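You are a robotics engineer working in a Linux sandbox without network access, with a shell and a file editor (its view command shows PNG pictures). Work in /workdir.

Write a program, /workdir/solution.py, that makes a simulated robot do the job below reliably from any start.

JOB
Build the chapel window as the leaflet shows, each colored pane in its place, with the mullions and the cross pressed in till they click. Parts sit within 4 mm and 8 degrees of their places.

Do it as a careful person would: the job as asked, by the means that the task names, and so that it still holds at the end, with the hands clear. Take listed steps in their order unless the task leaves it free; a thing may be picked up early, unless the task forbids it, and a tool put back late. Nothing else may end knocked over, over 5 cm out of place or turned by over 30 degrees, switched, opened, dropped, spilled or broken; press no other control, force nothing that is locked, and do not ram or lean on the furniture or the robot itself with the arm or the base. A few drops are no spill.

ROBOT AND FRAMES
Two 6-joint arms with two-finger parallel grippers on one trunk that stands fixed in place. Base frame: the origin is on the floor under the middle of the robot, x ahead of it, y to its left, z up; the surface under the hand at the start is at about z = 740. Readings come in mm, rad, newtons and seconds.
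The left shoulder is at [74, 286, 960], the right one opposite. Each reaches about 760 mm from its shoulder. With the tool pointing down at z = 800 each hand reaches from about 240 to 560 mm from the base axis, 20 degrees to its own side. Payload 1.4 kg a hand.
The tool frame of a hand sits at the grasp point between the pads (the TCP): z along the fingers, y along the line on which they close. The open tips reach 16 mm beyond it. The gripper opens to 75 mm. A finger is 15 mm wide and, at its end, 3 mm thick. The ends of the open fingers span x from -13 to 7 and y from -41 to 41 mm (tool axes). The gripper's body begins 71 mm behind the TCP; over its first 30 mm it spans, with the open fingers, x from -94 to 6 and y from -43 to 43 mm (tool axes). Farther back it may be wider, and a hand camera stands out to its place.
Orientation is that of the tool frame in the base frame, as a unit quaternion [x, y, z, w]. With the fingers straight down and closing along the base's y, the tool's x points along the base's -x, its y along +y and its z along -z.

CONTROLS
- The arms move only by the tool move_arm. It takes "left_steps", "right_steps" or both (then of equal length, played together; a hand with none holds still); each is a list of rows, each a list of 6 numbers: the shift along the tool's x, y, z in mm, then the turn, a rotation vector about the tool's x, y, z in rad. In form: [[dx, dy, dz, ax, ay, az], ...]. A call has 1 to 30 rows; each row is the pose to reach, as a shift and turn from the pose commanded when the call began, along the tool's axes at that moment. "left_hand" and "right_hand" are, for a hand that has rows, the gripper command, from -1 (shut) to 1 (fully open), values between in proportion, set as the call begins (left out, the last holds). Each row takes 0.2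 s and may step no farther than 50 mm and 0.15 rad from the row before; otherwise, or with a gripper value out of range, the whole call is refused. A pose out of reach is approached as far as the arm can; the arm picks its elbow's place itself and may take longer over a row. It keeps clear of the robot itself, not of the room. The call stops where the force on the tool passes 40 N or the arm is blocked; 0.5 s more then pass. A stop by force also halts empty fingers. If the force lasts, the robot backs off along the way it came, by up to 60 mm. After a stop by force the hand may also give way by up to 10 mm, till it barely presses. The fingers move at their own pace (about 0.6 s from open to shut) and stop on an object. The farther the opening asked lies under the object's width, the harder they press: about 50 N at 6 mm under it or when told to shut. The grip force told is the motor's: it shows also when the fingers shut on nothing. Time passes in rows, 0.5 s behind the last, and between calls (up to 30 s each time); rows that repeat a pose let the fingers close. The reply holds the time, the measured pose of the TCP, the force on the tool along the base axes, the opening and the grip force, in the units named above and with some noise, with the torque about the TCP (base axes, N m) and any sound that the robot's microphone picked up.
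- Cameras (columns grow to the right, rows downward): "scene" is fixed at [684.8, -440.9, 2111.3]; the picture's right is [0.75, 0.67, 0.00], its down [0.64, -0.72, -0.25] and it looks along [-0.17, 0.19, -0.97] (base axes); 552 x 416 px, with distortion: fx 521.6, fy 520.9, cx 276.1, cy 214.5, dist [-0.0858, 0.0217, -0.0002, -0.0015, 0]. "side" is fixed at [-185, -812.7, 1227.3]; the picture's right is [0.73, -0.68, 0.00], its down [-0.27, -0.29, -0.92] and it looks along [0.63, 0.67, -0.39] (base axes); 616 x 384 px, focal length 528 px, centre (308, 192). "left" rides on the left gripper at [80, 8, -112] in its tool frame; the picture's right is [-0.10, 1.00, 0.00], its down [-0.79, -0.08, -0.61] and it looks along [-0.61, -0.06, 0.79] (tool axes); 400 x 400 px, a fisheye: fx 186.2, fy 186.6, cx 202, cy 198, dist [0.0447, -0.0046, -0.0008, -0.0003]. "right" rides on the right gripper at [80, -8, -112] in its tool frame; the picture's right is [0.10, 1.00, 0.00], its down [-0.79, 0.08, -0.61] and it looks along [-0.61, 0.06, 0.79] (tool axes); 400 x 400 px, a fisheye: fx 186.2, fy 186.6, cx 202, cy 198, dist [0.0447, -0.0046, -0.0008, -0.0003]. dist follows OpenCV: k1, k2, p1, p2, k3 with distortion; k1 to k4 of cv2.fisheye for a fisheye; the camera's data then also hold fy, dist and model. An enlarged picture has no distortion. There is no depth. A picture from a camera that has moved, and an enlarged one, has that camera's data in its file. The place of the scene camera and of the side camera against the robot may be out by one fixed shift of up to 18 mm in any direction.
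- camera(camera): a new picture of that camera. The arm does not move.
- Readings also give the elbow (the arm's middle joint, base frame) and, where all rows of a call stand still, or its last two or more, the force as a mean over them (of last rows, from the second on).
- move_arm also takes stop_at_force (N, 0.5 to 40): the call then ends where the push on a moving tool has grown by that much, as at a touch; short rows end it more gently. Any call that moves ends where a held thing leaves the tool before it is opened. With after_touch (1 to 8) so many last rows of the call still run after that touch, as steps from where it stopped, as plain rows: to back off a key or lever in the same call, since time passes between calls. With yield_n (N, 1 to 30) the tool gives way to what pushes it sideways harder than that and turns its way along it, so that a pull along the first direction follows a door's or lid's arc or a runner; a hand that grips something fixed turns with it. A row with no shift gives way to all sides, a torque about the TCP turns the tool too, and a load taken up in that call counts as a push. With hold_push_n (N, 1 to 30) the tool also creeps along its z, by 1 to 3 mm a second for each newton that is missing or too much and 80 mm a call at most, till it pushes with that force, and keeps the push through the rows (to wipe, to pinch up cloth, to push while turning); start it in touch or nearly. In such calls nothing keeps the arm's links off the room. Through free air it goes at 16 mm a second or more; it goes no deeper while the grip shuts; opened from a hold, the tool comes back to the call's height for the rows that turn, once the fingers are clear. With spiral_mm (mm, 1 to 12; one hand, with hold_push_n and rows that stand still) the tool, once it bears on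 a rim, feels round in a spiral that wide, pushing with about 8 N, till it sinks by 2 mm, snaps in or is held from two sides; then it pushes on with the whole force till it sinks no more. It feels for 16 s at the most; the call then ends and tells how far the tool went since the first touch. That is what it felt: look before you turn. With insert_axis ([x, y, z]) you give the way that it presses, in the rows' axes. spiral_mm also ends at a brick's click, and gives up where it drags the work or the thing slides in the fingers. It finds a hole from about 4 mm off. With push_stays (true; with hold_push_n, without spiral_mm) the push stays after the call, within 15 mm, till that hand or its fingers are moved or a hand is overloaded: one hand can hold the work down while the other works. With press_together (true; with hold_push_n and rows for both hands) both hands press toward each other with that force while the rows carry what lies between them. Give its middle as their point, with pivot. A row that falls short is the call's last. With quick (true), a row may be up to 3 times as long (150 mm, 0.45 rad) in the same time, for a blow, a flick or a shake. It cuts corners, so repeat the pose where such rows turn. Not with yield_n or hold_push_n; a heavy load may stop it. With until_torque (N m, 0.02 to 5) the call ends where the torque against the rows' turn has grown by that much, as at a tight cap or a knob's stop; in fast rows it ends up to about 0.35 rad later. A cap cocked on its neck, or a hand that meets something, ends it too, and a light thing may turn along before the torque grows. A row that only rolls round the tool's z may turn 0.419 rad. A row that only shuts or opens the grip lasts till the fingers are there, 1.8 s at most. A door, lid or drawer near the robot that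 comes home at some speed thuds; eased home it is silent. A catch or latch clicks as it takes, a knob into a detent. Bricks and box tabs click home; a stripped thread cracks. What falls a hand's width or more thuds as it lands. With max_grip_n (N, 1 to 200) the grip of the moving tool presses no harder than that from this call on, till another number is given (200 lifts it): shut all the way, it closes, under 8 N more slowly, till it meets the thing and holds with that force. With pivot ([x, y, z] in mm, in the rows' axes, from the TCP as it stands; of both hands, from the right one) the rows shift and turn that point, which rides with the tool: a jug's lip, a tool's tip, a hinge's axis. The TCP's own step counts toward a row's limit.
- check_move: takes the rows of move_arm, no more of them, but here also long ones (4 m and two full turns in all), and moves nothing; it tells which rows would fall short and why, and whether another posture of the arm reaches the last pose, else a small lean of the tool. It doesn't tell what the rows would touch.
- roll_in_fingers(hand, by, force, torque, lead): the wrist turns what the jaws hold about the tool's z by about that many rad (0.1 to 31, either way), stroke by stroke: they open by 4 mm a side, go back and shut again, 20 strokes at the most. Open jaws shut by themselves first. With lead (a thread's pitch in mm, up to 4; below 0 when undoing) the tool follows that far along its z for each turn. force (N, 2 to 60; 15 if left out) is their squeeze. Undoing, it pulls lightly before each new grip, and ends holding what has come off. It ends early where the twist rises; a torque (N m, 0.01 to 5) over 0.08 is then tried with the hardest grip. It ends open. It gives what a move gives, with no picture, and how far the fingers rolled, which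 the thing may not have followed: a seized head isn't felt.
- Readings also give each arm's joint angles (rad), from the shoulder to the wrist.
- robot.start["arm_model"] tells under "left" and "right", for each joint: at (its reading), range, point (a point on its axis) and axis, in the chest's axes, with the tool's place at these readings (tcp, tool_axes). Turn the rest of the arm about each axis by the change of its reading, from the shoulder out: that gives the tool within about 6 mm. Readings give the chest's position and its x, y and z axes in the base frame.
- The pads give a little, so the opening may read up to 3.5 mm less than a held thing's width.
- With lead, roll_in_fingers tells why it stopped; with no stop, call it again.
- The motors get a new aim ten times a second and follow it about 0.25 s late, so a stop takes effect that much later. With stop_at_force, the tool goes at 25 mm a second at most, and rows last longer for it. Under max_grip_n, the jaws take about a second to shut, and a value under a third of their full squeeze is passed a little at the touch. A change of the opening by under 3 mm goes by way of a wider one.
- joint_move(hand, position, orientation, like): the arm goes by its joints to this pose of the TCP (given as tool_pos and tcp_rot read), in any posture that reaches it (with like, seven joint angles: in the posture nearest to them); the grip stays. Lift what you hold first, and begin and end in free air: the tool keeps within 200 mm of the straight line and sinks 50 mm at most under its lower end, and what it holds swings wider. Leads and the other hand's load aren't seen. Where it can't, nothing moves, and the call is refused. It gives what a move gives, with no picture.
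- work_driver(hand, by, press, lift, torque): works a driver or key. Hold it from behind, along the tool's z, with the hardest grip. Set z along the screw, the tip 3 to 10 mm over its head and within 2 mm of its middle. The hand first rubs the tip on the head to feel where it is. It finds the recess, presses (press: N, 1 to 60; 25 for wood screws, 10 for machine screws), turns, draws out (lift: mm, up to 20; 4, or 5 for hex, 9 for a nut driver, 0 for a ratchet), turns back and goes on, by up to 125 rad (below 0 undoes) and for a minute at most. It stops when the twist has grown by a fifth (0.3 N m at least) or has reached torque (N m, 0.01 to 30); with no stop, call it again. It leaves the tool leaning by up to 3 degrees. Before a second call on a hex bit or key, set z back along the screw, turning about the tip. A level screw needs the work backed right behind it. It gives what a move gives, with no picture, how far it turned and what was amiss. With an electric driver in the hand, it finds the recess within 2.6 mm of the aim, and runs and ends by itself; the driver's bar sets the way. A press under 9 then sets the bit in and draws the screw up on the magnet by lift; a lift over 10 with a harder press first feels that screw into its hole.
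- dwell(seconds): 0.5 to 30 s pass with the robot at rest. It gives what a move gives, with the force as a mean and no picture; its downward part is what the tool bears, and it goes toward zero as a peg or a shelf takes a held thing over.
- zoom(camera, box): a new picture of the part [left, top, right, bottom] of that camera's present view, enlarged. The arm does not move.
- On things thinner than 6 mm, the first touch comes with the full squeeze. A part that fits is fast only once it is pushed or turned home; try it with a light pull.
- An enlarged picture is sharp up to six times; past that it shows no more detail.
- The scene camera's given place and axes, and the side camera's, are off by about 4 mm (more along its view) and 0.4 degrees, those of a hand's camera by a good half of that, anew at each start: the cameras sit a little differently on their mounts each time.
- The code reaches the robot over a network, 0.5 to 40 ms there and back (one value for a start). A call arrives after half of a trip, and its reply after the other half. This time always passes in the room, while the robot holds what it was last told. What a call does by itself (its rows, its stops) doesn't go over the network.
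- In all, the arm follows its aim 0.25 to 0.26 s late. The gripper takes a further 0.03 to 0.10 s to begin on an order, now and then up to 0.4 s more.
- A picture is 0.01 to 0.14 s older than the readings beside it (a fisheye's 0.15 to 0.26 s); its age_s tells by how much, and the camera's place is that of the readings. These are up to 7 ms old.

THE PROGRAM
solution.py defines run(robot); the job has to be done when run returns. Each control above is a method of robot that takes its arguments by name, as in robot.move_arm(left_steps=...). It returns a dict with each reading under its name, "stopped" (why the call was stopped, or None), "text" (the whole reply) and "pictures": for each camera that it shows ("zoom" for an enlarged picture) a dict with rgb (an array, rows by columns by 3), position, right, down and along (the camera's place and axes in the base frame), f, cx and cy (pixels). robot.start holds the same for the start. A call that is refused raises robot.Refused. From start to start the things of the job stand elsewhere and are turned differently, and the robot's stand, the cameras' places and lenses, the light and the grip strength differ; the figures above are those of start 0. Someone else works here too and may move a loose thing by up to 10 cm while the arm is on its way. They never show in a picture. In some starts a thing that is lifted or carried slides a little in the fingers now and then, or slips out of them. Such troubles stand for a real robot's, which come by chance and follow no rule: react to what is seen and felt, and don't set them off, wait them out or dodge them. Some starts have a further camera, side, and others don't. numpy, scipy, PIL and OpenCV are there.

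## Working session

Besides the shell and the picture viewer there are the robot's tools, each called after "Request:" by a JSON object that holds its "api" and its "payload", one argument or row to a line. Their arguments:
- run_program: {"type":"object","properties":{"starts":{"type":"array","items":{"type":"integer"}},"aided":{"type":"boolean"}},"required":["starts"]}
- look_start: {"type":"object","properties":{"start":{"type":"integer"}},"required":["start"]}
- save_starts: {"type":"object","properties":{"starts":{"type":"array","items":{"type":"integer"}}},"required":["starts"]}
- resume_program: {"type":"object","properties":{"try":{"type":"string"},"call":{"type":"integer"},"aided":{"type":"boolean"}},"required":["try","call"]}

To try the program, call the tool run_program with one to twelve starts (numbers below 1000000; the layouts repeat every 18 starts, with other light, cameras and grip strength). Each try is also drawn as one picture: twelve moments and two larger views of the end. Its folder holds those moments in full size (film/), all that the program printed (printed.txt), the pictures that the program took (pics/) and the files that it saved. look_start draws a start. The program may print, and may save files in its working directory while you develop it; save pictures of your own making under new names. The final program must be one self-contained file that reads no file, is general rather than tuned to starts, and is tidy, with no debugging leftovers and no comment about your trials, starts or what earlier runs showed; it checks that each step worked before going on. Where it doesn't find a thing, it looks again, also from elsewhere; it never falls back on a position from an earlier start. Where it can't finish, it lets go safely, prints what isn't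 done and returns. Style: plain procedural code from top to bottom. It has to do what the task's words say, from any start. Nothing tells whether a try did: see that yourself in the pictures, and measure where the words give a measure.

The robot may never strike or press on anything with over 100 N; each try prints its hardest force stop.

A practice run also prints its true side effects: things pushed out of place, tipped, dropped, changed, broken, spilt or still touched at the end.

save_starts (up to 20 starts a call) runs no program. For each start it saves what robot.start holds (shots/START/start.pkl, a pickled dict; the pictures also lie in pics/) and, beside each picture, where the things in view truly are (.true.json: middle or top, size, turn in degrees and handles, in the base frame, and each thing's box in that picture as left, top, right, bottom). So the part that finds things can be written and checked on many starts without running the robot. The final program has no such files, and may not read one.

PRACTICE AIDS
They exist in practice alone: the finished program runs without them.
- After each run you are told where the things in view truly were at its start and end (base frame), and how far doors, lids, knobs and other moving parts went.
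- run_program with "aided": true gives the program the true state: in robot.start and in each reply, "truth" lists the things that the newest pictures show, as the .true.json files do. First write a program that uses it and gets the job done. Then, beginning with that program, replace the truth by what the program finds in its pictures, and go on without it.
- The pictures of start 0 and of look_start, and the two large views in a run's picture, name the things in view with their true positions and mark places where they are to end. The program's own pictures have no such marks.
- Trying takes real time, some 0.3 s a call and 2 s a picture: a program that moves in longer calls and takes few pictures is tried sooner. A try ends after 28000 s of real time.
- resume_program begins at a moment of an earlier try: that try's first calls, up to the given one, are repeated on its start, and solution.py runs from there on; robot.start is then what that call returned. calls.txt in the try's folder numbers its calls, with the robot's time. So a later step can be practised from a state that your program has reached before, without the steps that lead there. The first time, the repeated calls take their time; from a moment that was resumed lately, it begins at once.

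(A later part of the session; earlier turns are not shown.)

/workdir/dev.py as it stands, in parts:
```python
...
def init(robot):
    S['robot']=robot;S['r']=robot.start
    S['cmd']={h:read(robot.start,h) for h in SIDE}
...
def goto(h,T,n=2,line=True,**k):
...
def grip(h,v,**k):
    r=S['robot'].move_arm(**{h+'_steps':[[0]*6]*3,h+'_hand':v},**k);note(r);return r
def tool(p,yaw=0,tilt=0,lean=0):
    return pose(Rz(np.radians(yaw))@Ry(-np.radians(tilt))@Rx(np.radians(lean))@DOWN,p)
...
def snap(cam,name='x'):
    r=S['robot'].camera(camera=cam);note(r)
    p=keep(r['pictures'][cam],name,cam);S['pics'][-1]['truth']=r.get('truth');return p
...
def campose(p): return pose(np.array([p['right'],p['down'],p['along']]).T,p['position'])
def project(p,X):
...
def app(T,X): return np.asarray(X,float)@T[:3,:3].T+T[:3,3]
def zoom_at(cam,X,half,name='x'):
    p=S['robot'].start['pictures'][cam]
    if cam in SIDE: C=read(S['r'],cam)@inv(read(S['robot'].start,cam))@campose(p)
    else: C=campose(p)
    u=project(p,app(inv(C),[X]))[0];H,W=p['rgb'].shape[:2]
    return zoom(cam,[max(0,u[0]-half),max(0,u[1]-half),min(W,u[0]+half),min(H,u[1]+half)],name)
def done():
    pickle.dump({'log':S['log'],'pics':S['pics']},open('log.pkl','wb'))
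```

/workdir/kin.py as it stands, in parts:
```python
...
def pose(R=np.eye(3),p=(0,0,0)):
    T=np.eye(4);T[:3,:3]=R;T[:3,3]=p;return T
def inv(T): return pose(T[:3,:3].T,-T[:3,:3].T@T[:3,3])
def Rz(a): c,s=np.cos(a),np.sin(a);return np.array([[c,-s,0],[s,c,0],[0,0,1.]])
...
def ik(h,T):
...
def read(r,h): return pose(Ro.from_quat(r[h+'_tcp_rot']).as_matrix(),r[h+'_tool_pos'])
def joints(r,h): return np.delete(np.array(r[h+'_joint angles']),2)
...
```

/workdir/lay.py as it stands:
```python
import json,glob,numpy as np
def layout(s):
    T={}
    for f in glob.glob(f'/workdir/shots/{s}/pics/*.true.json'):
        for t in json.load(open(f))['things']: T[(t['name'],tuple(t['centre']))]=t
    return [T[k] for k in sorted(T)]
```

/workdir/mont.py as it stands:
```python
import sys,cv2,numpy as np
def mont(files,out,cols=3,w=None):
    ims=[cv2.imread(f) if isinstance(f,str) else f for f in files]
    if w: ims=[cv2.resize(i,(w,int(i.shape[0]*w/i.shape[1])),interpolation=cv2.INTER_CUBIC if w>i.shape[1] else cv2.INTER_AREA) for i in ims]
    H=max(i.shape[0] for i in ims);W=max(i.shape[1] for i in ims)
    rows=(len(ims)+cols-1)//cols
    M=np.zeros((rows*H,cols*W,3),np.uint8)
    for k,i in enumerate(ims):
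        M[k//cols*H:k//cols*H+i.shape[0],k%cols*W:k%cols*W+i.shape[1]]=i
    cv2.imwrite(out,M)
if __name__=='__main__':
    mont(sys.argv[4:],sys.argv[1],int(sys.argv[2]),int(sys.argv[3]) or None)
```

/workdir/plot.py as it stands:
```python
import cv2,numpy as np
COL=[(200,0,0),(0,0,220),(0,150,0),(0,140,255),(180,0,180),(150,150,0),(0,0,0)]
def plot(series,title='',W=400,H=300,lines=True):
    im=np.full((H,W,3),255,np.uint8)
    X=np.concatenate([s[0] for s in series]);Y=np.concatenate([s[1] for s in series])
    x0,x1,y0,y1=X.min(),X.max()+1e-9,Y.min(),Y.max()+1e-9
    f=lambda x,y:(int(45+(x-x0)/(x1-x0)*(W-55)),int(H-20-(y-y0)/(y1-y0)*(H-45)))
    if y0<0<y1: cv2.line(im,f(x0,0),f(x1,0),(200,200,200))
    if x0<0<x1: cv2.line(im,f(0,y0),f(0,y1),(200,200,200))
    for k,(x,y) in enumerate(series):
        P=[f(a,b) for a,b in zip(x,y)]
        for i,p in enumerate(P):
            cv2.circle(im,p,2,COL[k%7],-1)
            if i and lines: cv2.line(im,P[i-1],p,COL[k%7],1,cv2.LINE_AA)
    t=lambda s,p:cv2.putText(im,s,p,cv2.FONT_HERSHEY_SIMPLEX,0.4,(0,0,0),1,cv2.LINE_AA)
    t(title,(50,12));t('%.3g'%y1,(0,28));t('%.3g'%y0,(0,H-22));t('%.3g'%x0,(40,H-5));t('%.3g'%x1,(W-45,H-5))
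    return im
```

View /workdir/v/a.png

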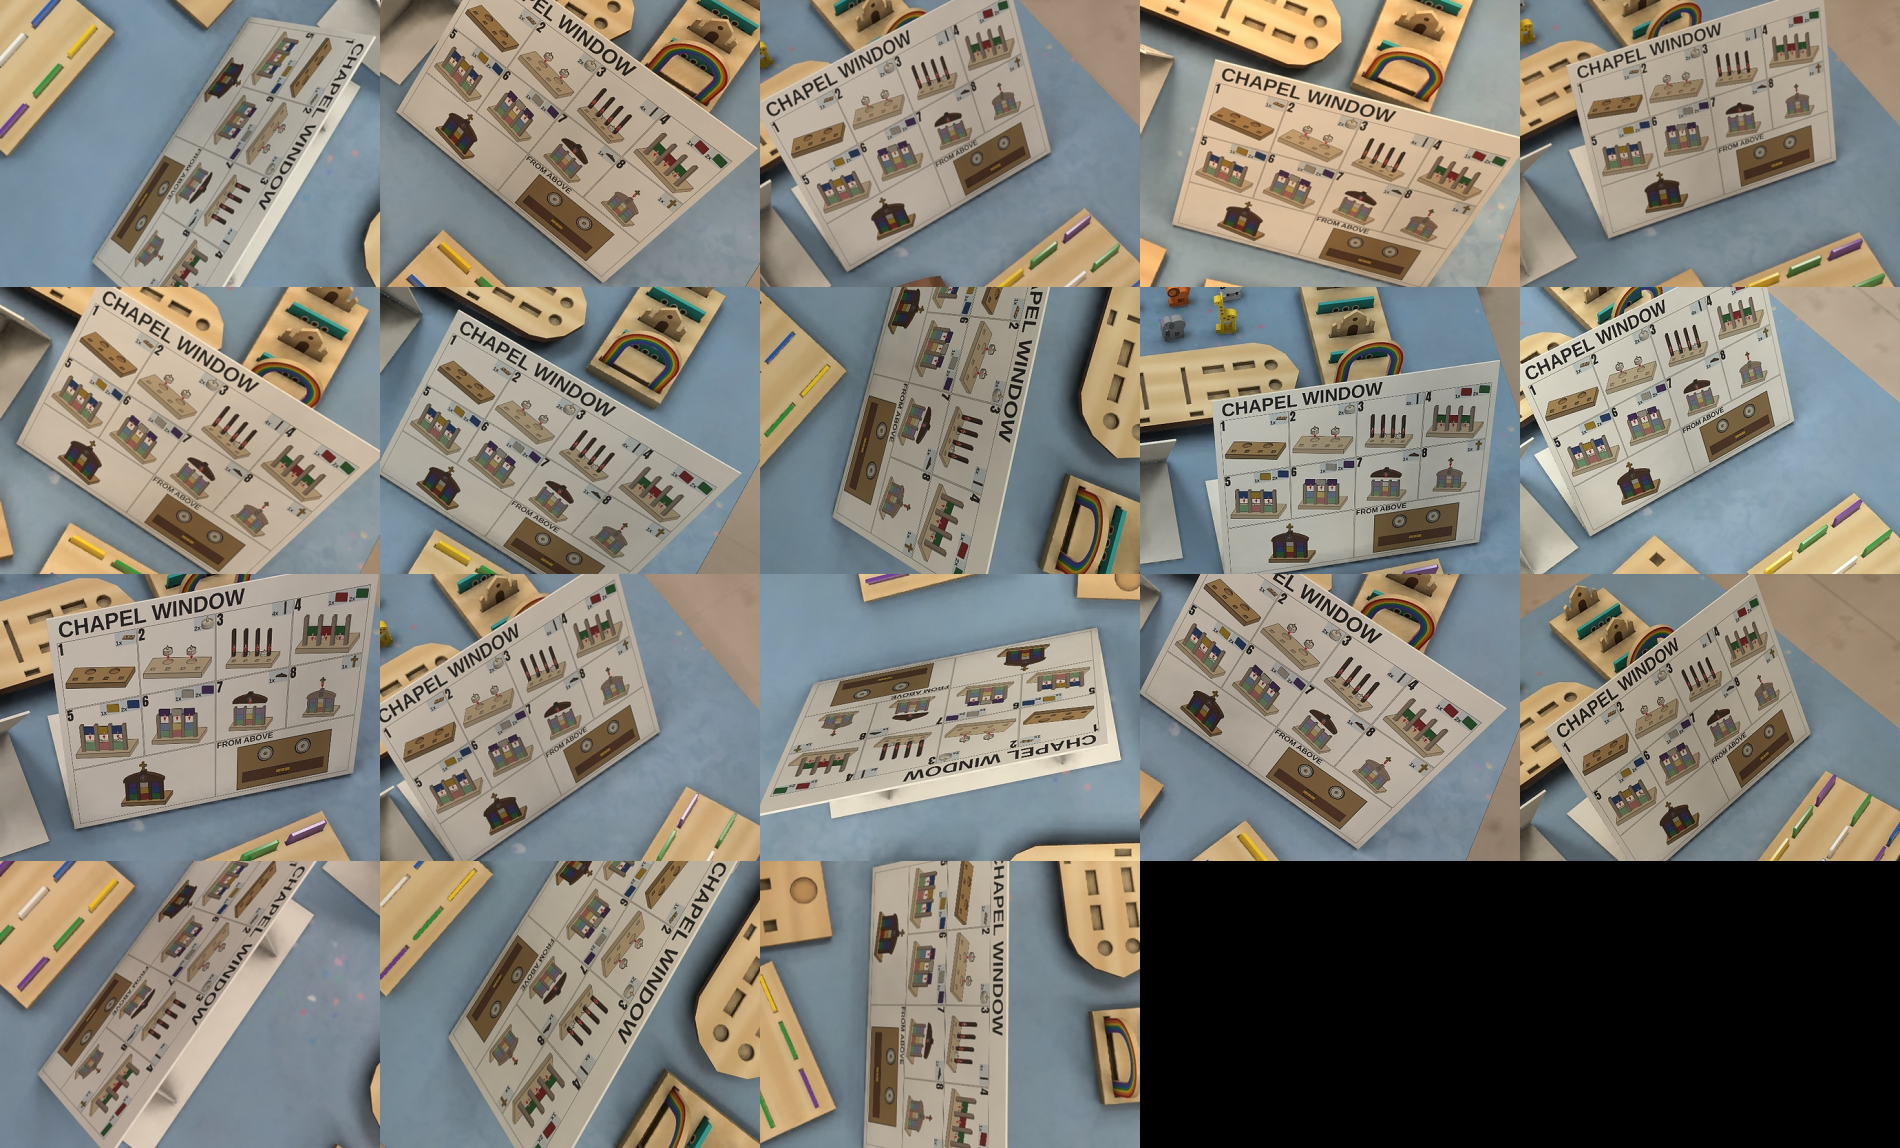

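```bash
cd /workdir
cat > rect.py <<'E'
from dev import *
from lay import layout
from mont import mont
import glob
def pics(s): return {p['name']:p for p in pickle.load(open(glob.glob(f'/workdir/runs/00[89]_start{s}/log.pkl')[0],'rb'))['pics']}
def rect(p,T,w,h,k,grid=10):
    xs=np.arange(-w*k,w*k)/k;ys=-np.arange(-h*k,h*k)/k
    X,Y=np.meshgrid(xs,ys);P=app(inv(campose(p))@T,np.c_[X.ravel(),Y.ravel(),0*X.ravel()])
    u=project(p,P).astype(np.float32).reshape(*X.shape,2)
    im=cv2.remap(p['rgb'][:,:,::-1].copy(),u[...,0],u[...,1],cv2.INTER_CUBIC)
    if grid:
        for x in range(-w//grid*grid,w,grid):
            for y in range(-h//grid*grid,h,grid):
                cv2.circle(im,(int((x+w)*k),int((h-y)*k)),3 if x%50==0 and y%50==0 else 1,(0,0,255),-1)
    return im
if __name__=='__main__':
    s=17;P=pics(s);L=layout(s);g=lambda n:[t for t in L if n in t['name']]
    T=lambda t,z,d=(0,0,0):pose(Rz(np.radians(t['yaw'])),[*t['centre'][:2],z])@pose(p=d)
    ims=[rect(P['plinth'],T(g('plinth')[0],764),150,110,3),rect(P['panes'],T(g('white')[0],762),150,130,3),rect(P['mull'],T(g('mull')[0],764,(-28,0,0)),150,80,3),rect(P['gable'],T(g('gable')[0],810),150,80,3)]
    mont(ims,'v/a.png',2)
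E
python3 rect.py
```

```text
(no output)
```

View /workdir/v/a.png

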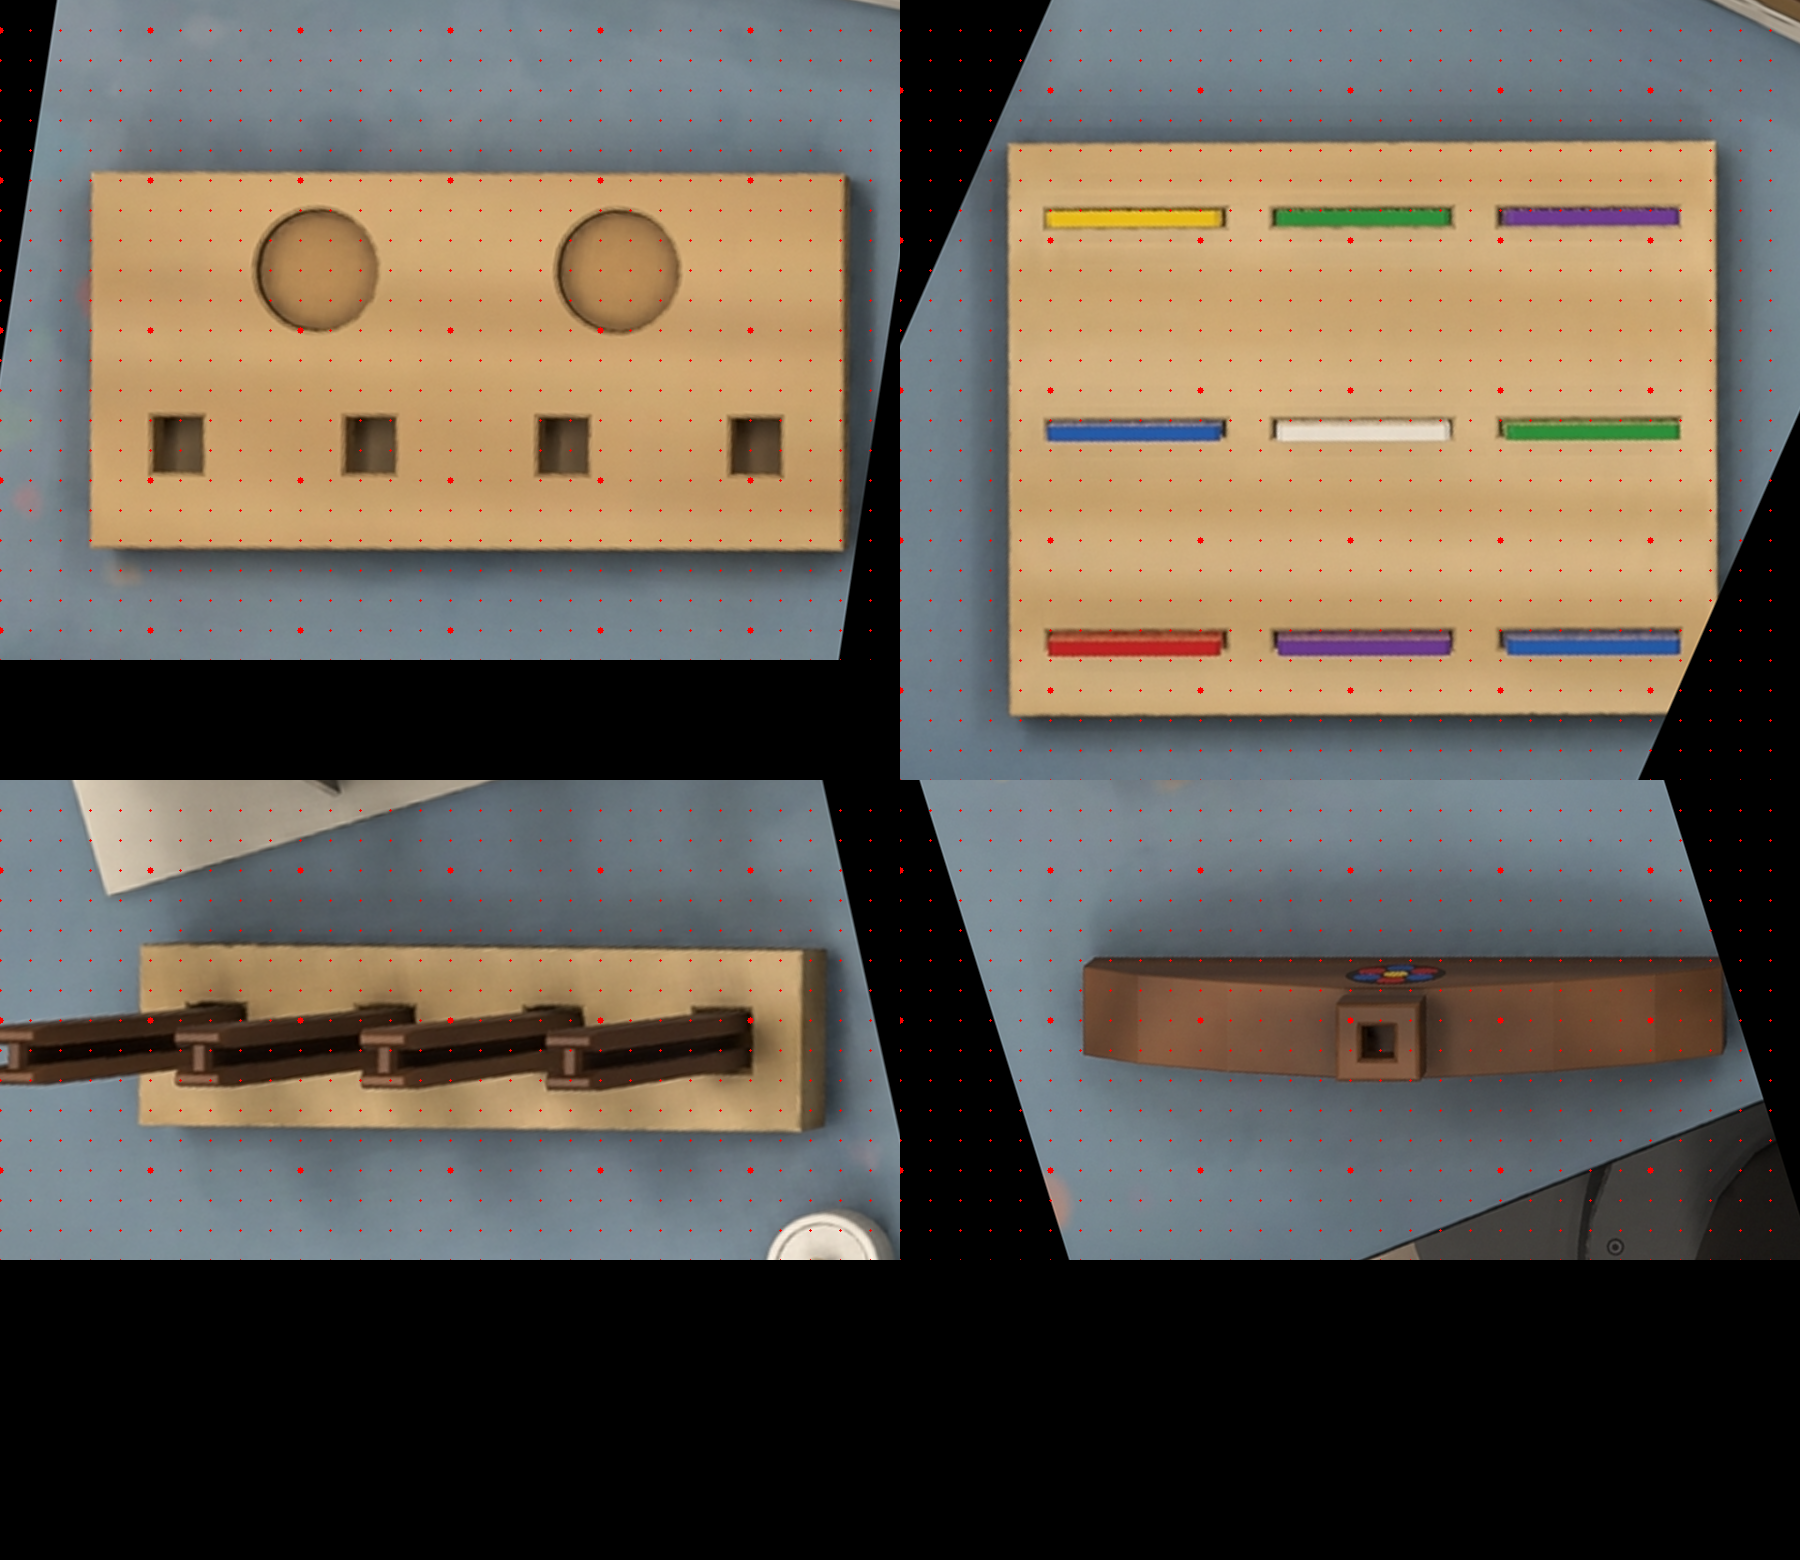

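```bash
cd /workdir
cat > c0.py <<'E'
from rect import *
p=pics(0)['cross'];cv2.imwrite('v/t.png',p['rgb'][:,:,::-1])
P=pics(0);L=layout(0)
im=rect(P['scene'],pose(p=[400,200,760]),100,100,3);cv2.imwrite('v/a.png',im)
E
python3 c0.py
```

```text
(no output)
```

View /workdir/v/a.png

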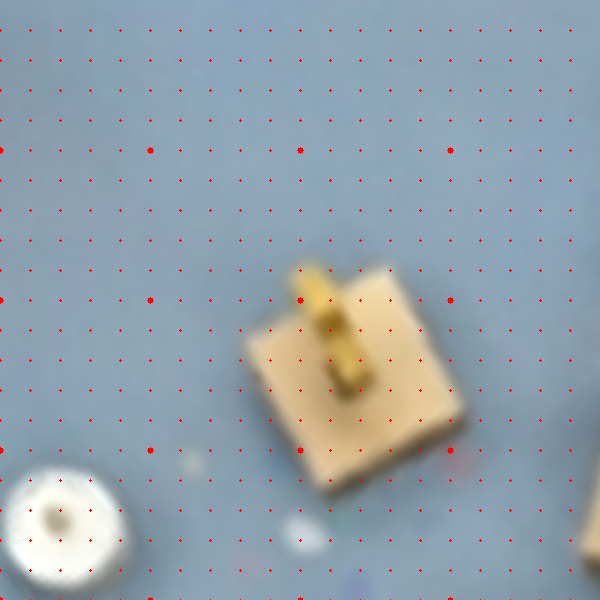

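```bash
cd /workdir; cat > solution.py <<'E'
import sys
sys.path.insert(0,'/workdir')
from dev import *
def run(robot):
    init(robot)
    try:
        h='left';g='right'
        goto(g,tool([330,-350,960],0),line=False)
        goto(h,tool([430,187,900],-60,20),line=False)
        snap(h,'L_cross')
        goto(h,tool([440,170,850],-60,35))
        snap(h,'L_cross');zoom_at(h,[430,187,785],50,'L_crossz')
        goto(h,tool([430,187,900],0,20))
        goto(h,tool([440,195,850],30,35))
        snap(h,'L_cross');zoom_at(h,[430,187,785],50,'L_crossz')
        goto(h,tool([430,187,850],30,15),grip=0)
        goto(h,tool([430,187,800],30,15),n=3)
        snap(h,'L_crossat')
        print(grip(h,-1)['left_opening'])
        goto(h,tool([430,187,880],30,15))
        goto(h,tool([400,60,960],-20,15))
        snap(h,'L_held');zoom_at(h,[400,60,940],45,'L_heldz')
        zoom_at('side',[400,60,950],32,'S_cross')
        goto(g,tool([505,110,935],50,60),line=False)
        snap(g,'R_mull');zoom_at(g,[541,143,890],36,'R_mullz')
        zoom_at('scene',[480,80,960],90,'C_grip')
        goto(g,tool([450,0,980],40,40),line=False)
        goto(g,tool([287,-115,900],-11,0),line=False,grip=0.6)
        snap(g,'R_gable');zoom_at(g,[287,-115,800],50,'R_gablez')
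        goto(g,tool([287,-115,900],-101,0),line=False)
        snap(g,'R_gable')
        goto(g,tool([287,-115,785],-101,0),n=3)
        print(grip(g,-1)['right_opening'])
        goto(g,tool([287,-115,960],-101,0))
        snap(g,'R_gableheld')
        goto(g,tool([300,-450,1000],-101,0),line=False)
        zoom_at('side',[300,-450,1060],200,'S_g')
        goto(g,tool([250,-550,1050],-50,0),line=False)
        zoom_at('side',[250,-550,1060],170,'S_g')
        goto(g,tool([200,-680,1180],-110,95),line=False)
        snap('side','S_g')
        zoom_at('side',[200,-680,1180],170,'S_g')
        zoom_at('side',[190,-700,1220],80,'S_g')
    finally: done()
E
python3 - <<'E'
import sys;sys.path.insert(0,'/workdir')
from dev import *
for h,a in [('left',([440,170,850],-60,35)),('left',([440,195,850],30,35)),('right',([505,110,935],50,60)),('right',([287,-115,900],-101,0)),('right',([287,-115,785],-101,0)),('right',([300,-450,1000],-101,0)),('right',([250,-550,1050],-50,0)),('right',([200,-680,1180],-110,95))]:
    print(ik(h,tool(*a)))
E
```

```text
[ 0.221  0.351  1.999  0.348  1.135 -0.727]
[0.389 0.345 2.003 0.389 2.042 0.814]
[ 0.712  0.651  1.467 -0.018  1.432 -0.081]
[0.575 0.01  2.139 0.992 1.571 2.338]
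[0.575 0.28  2.375 0.487 1.571 2.338]
[-0.695  0.114  1.626  1.402  1.571  1.068]
[-0.915  0.392  1.069  1.68   1.571 -0.042]
[-0.84  -0.18   2.086 -0.519  2.644 -0.162]
```

```bash
cd /workdir; sed -i 's/\[287,-115,900\],-101/[287,-115,900],79/; s/\[287,-115,785\],-101/[287,-115,785],79/; s/\[287,-115,960\],-101/[287,-115,960],79/; s/\[300,-450,1000\],-101/[300,-450,1000],20/; s/\[250,-550,1050\],-50,0/[250,-550,1020],-50,5/' solution.py
```

```text
(no output)
```

Request:
{"api": "run_program", "payload": {
  "starts": [0],
  "aided": true
}}

```text
start 0: the program ran to its end; ended at 71 s after 79 calls; force stops 0; side effects: cw cross on the floor; picture: runs/010_start0/film.png
truly, at the start (base frame, mm): window plinth middle [483.0, -50.0, 752.0], turned -91.0 degrees; flameless tea light middle [377.0, -8.0, 758.0], turned 123.0 degrees; flameless tea light middle [332.0, 138.0, 758.0], turned -82.0 degrees; green pane middle [354.0, -466.0, 766.0], turned -89.0 degrees; red pane middle [280.0, -317.0, 766.0], turned -89.0 degrees; green pane middle [422.0, -389.0, 766.0], turned -89.0 degrees; blue pane middle [284.0, -467.0, 766.0], turned -89.0 degrees; yellow pane middle [420.0, -314.0, 766.0], turned -89.0 degrees; blue pane middle [350.0, -316.0, 766.0], turned -89.0 degrees; purple pane middle [424.0, -464.0, 766.0], turned -89.0 degrees; white pane middle [352.0, -391.0, 766.0], turned -89.0 degrees; purple pane middle [282.0, -392.0, 766.0], turned -89.0 degrees; window gable middle [287.0, -115.0, 775.0], turned 79.0 degrees; grooved mullion middle [592.0, 304.0, 820.0], turned -107.0 degrees; grooved mullion middle [575.0, 250.0, 820.0], turned -107.0 degrees; grooved mullion middle [558.0, 197.0, 820.0], turned -107.0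 degrees
truly, at the end (base frame, mm): window plinth middle [483.0, -50.0, 752.0], turned -91.0 degrees; flameless tea light middle [377.0, -8.0, 758.0], turned 123.0 degrees; flameless tea light middle [332.0, 138.0, 758.0], turned -82.0 degrees; green pane middle [354.0, -466.0, 766.0], turned -89.0 degrees; red pane middle [280.0, -317.0, 766.0], turned -89.0 degrees; green pane middle [422.0, -389.0, 766.0], turned -89.0 degrees; blue pane middle [284.0, -467.0, 766.0], turned -89.0 degrees; yellow pane middle [420.0, -314.0, 766.0], turned -89.0 degrees; blue pane middle [350.0, -316.0, 766.0], turned -89.0 degrees; purple pane middle [424.0, -464.0, 766.0], turned -89.0 degrees; white pane middle [352.0, -391.0, 766.0], turned -89.0 degrees; purple pane middle [282.0, -392.0, 766.0], turned -89.0 degrees; window gable middle [287.0, -115.0, 775.0], turned 79.0 degrees; grooved mullion middle [592.0, 304.0, 820.0], turned -107.0 degrees; grooved mullion middle [575.0, 250.0, 820.0], turned -107.0 degrees; grooved mullion middle [558.0, 197.0, 820.0], turned -107.0 degrees
24.9
STOP stopped in row 1 (left hand): the held thing left the tool; the commanded pose is now the measured one
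0.0
```

```bash
cd /workdir; f=(runs/010*/z_*.png); python3 mont.py v/a.png 5 0 $(ls ${f[@]} | grep _[LR]_); python3 mont.py v/b.png 3 0 $(ls ${f[@]} | grep -v _[LR]_)
```

```text
(no output)
```

View /workdir/v/a.png

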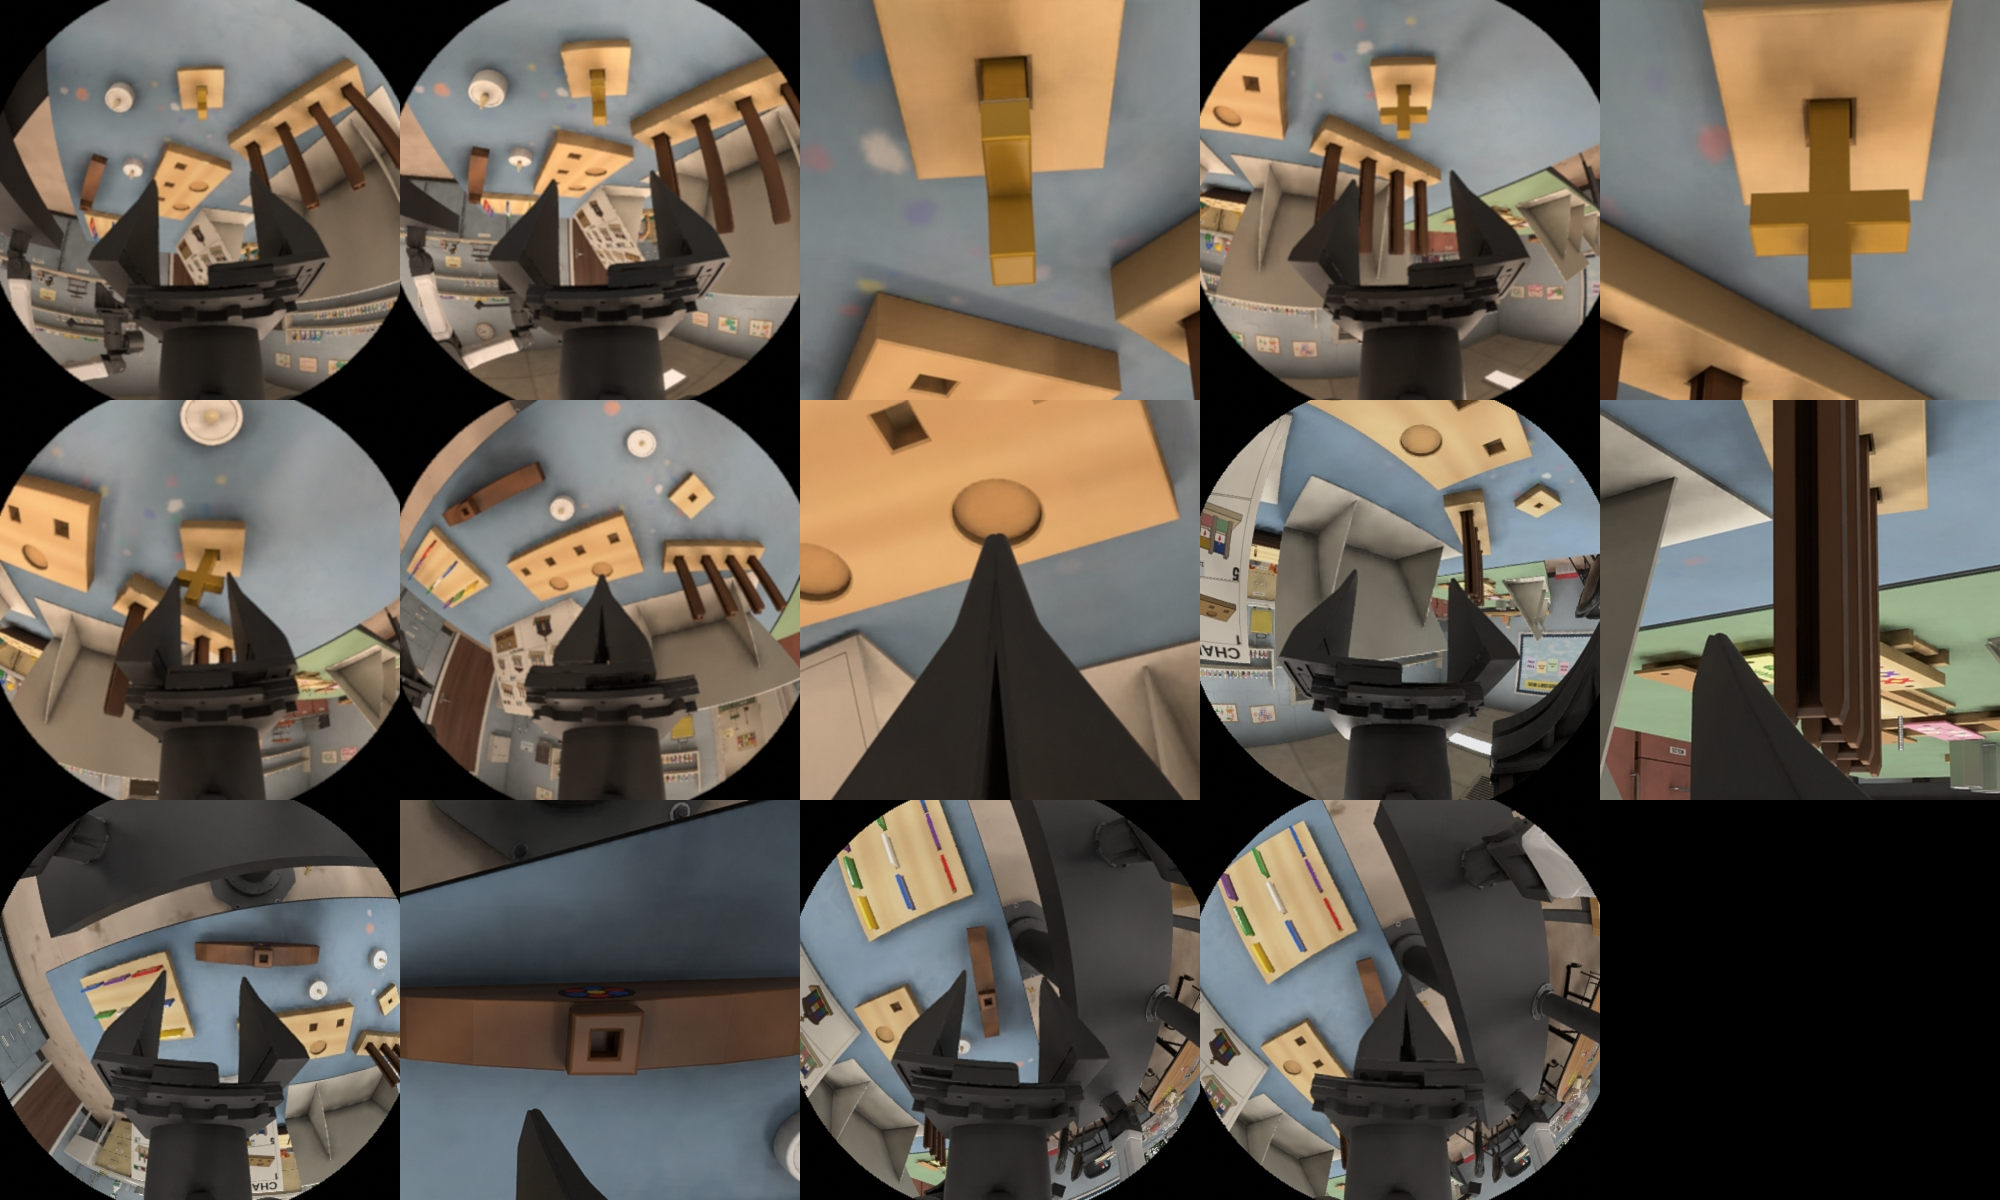

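View /workdir/v/b.png

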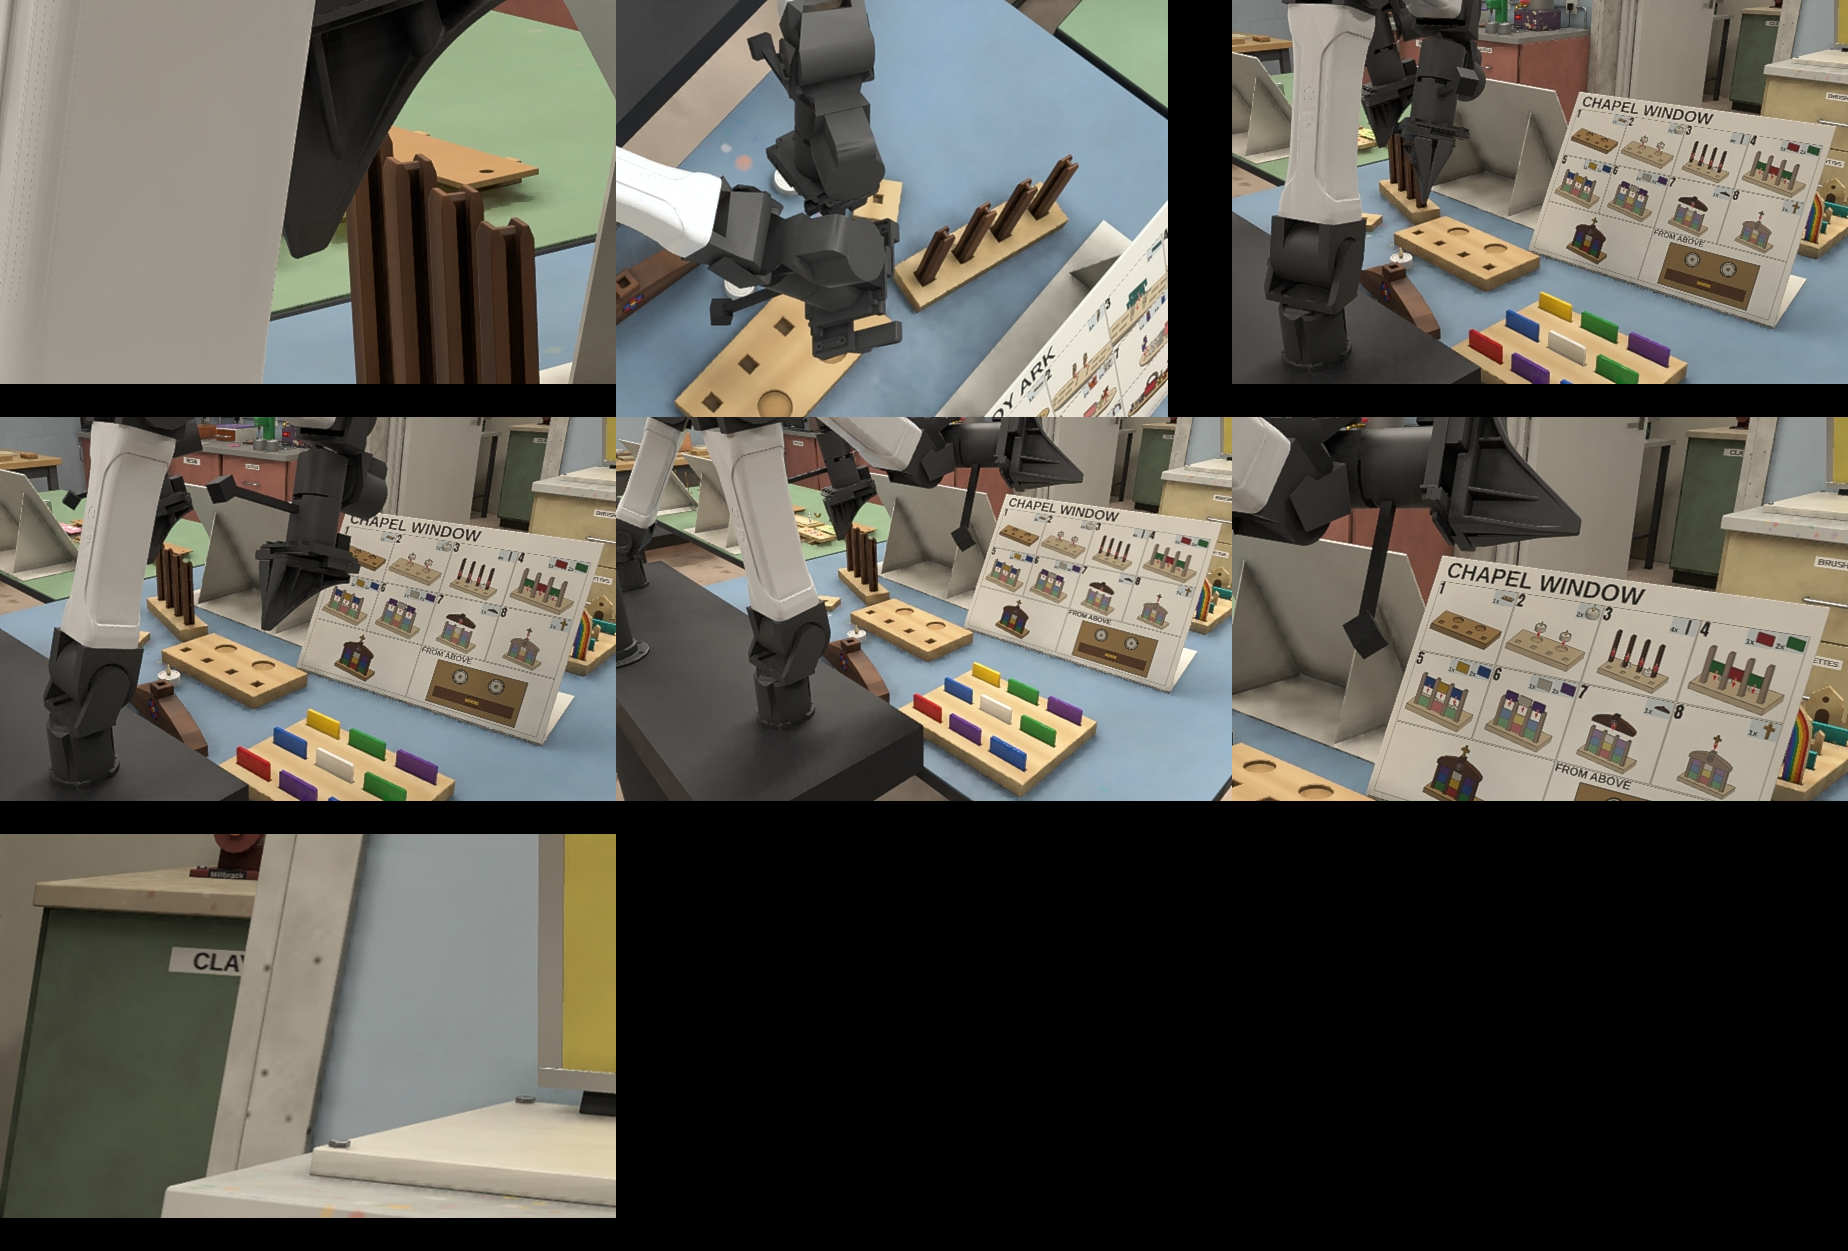

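```bash
cd /workdir; python3 - <<'E'
from dev import *
D=pickle.load(open('runs/010_start0/log.pkl','rb'))
for tag,c,r in D['log'][-32:-14]:
    if 'right_tool_pos' in r: print(r['t'],c['right'][:3,3],r['right_tool_pos'],r['right_ft_force'],r['right_opening'],joints(r,'right'))
E
grep -n -i -E "stop|short|clear" runs/010_start0/calls.txt | cut -c1-200 | head; sed -n 50,53p runs/010_start0/calls.txt | cut -c1-300
```

```text
38.9 [505.77  121.555 933.129] [524.6, 12.6, 925.1] [-7.1, -4.5, -0.6] 75.1 [ 0.562  0.574  1.508  0.197  1.449 -0.075]
40.7 [ 447.144    1.327 1002.487] [463.1, -74.0, 1000.4] [-1.4, -0.1, -3.4] 75.1 [ 0.503  0.421  1.276  0.915  1.545 -0.012]
41.5 [446.442   6.153 994.546] [458.8, -75.8, 995.3] [6.9, 4.1, 2.5] 75.1 [ 0.503  0.414  1.3    0.911  1.541 -0.014]
42.2 [446.998   5.465 994.525] [460.2, -75.3, 995.8] [6.0, 4.2, 2.7] 75.1 [ 0.503  0.414  1.3    0.904  1.541 -0.016]
45.0 [ 279.619 -119.229  906.764] [267.3, -165.9, 956.3] [4.9, 1.9, 0.2] 59.9 [0.445 0.18  1.759 1.382 1.571 0.805]
45.8 [ 284.423 -113.734  888.519] [262.9, -168.5, 947.6] [-0.1, 2.4, 3.0] 59.9 [0.442 0.182 1.798 1.358 1.569 0.805]
46.5 [ 285.199 -114.904  888.27 ] [263.5, -169.2, 947.4] [-0.5, 0.1, 1.8] 59.9 [0.44  0.182 1.798 1.356 1.571 0.803]
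50.0 [ 285.46  -113.403  888.441] [262.9, -177.5, 943.0] [-3.5, -3.7, -0.9] 59.9 [ 0.63   0.211  1.789  1.353  1.553 -0.562]
50.8 [ 287.364 -115.317  888.884] [263.0, -177.9, 942.1] [-3.7, -3.1, -1.3] 59.9 [ 0.63   0.215  1.789  1.353  1.555 -0.569]
51.5 [ 287.364 -115.317  888.884] [263.1, -177.8, 942.2] [-2.8, -1.7, -0.7] 59.9 [ 0.63   0.215  1.789  1.353  1.555 -0.569]
52.5 [ 283.94  -118.404  774.75 ] [248.1, -213.6, 958.9] [-2.3, -1.2, -3.0] 59.9 [ 0.531  0.211  1.782  1.497  1.552 -0.571]
53.2 [ 284.09  -118.555  774.787] [247.6, -214.0, 959.4] [-3.2, -1.3, -2.7] 59.9 [ 0.529  0.209  1.782  1.501  1.552 -0.571]
54.0 [ 284.09  -118.555  774.787] [247.7, -214.0, 959.4] [-2.8, -1.3, -2.2] 59.9 [ 0.529  0.209  1.782  1.501  1.552 -0.571]
54.7 [ 284.09  -118.555  774.787] [247.8, -214.0, 959.4] [-3.4, -0.8, -3.0] 59.9 [ 0.529  0.209  1.782  1.501  1.552 -0.571]
56.2 [ 284.09  -118.555  774.787] [248.0, -213.6, 959.3] [-2.6, -1.7, -2.3] 0.0 [ 0.531  0.211  1.782  1.501  1.552 -0.571]
50 46.5 s move_arm
51 46.5 s camera
52 46.6 s zoom
53 50.0 s move_arm
```

```bash
cd /workdir; python3 - <<'E'
from dev import *
D=pickle.load(open('runs/010_start0/log.pkl','rb'))
base=set(D['log'][0][2])
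for i,(tag,c,r) in enumerate(D['log']):
    ex={k:v for k,v in r.items() if k not in base and 'mean' not in k and 'allow' not in k}
    if ex or r.get('stopped'): print(i,r.get('t'),ex,r.get('stopped'))
E
```

```text
6 None {'taken': ''} None
10 None {'taken': ''} None
17 None {'taken': ''} None
25 None {'taken': ''} None
29 29.4 {'stopped in row 1 (left hand)': 'the held thing left the tool; the commanded pose is now the measured one'} stopped in row 1 (left hand): the held thing left the tool; the commanded pose is now the measured one
30 32.0 {'heard': 'thud'} None
33 None {'taken': ''} None
34 37.4 {'right hand out of reach, approached as far as the arm can': 'row 15 (row 15: the arm would meet the other arm; short by 4.0 mm and 0.017 rad)'} None
37 None {'taken': ''} None
44 None {'taken': ''} None
48 None {'taken': ''} None
49 52.5 {'right hand out of reach, approached as far as the arm can': 'row 2 (row 2: joint 4 at its end (1 is at the shoulder); short by 7.0 mm and 0.035 rad)'} None
54 57.0 {'right hand out of reach, approached as far as the arm can': 'row 1 (row 1: joint 4 at its end (1 is at the shoulder); short by 25.0 mm and 0.035 rad)'} None
57 None {'taken': ''} None
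58 59.2 {'right hand out of reach, approached as far as the arm can': 'row 1 (row 1: joint 4 at its end (1 is at the shoulder); short by 11.0 mm and 0.035 rad)'} None
67 None {'taken': ''} None
```

```bash
cd /workdir
python3 - <<'E'
from rect import *
D=pickle.load(open('runs/010_start0/log.pkl','rb'))['pics'];E=pickle.load(open('runs/007_start0/log.pkl','rb'))['pics']
print([(i,p['name']) for i,p in enumerate(D)])
def crop(p,x0,y0,x1,y1,k): return cv2.resize((255*(p['rgb'][y0:y1,x0:x1,::-1]/255.)**0.6).astype(np.uint8),None,fx=k,fy=k,interpolation=cv2.INTER_CUBIC)
a=crop([p for p in D if p['name']=='R_mullz'][0],150,260,290,390,4)
b=crop([p for p in D if p['name']=='S_cross'][0],420,170,560,300,4)
c=crop([p for p in E if p['name']=='Rbottom'][0],150,210,290,340,4)
d=crop(E[2],150,40,290,170,4)
p=D[-2];T=read(p['r'],'right')
e=rect(p,T@pose(np.array([[0,0,1.],[0,1,0],[-1,0,0]]).T.T@np.eye(3),[0,0,0])@pose(np.eye(3)),1,1,1)
M=pose(np.array([[0,-1.,0],[0,0,-1],[1,0,0]]),[0,0,-100])
e=rect(p,T@M,140,130,2)
f=crop([p for p in D if p['name']=='R_gablez'][0],135,170,275,300,4)
mont([a,b,c,d,e,f],'v/a.png',3)
E
```

```text
[(0, 'L_cross'), (1, 'L_cross'), (2, 'L_crossz'), (3, 'L_cross'), (4, 'L_crossz'), (5, 'L_crossat'), (6, 'L_held'), (7, 'L_heldz'), (8, 'S_cross'), (9, 'R_mull'), (10, 'R_mullz'), (11, 'C_grip'), (12, 'R_gable'), (13, 'R_gablez'), (14, 'R_gable'), (15, 'R_gableheld'), (16, 'S_g'), (17, 'S_g'), (18, 'S_g'), (19, 'S_g'), (20, 'S_g')]
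```

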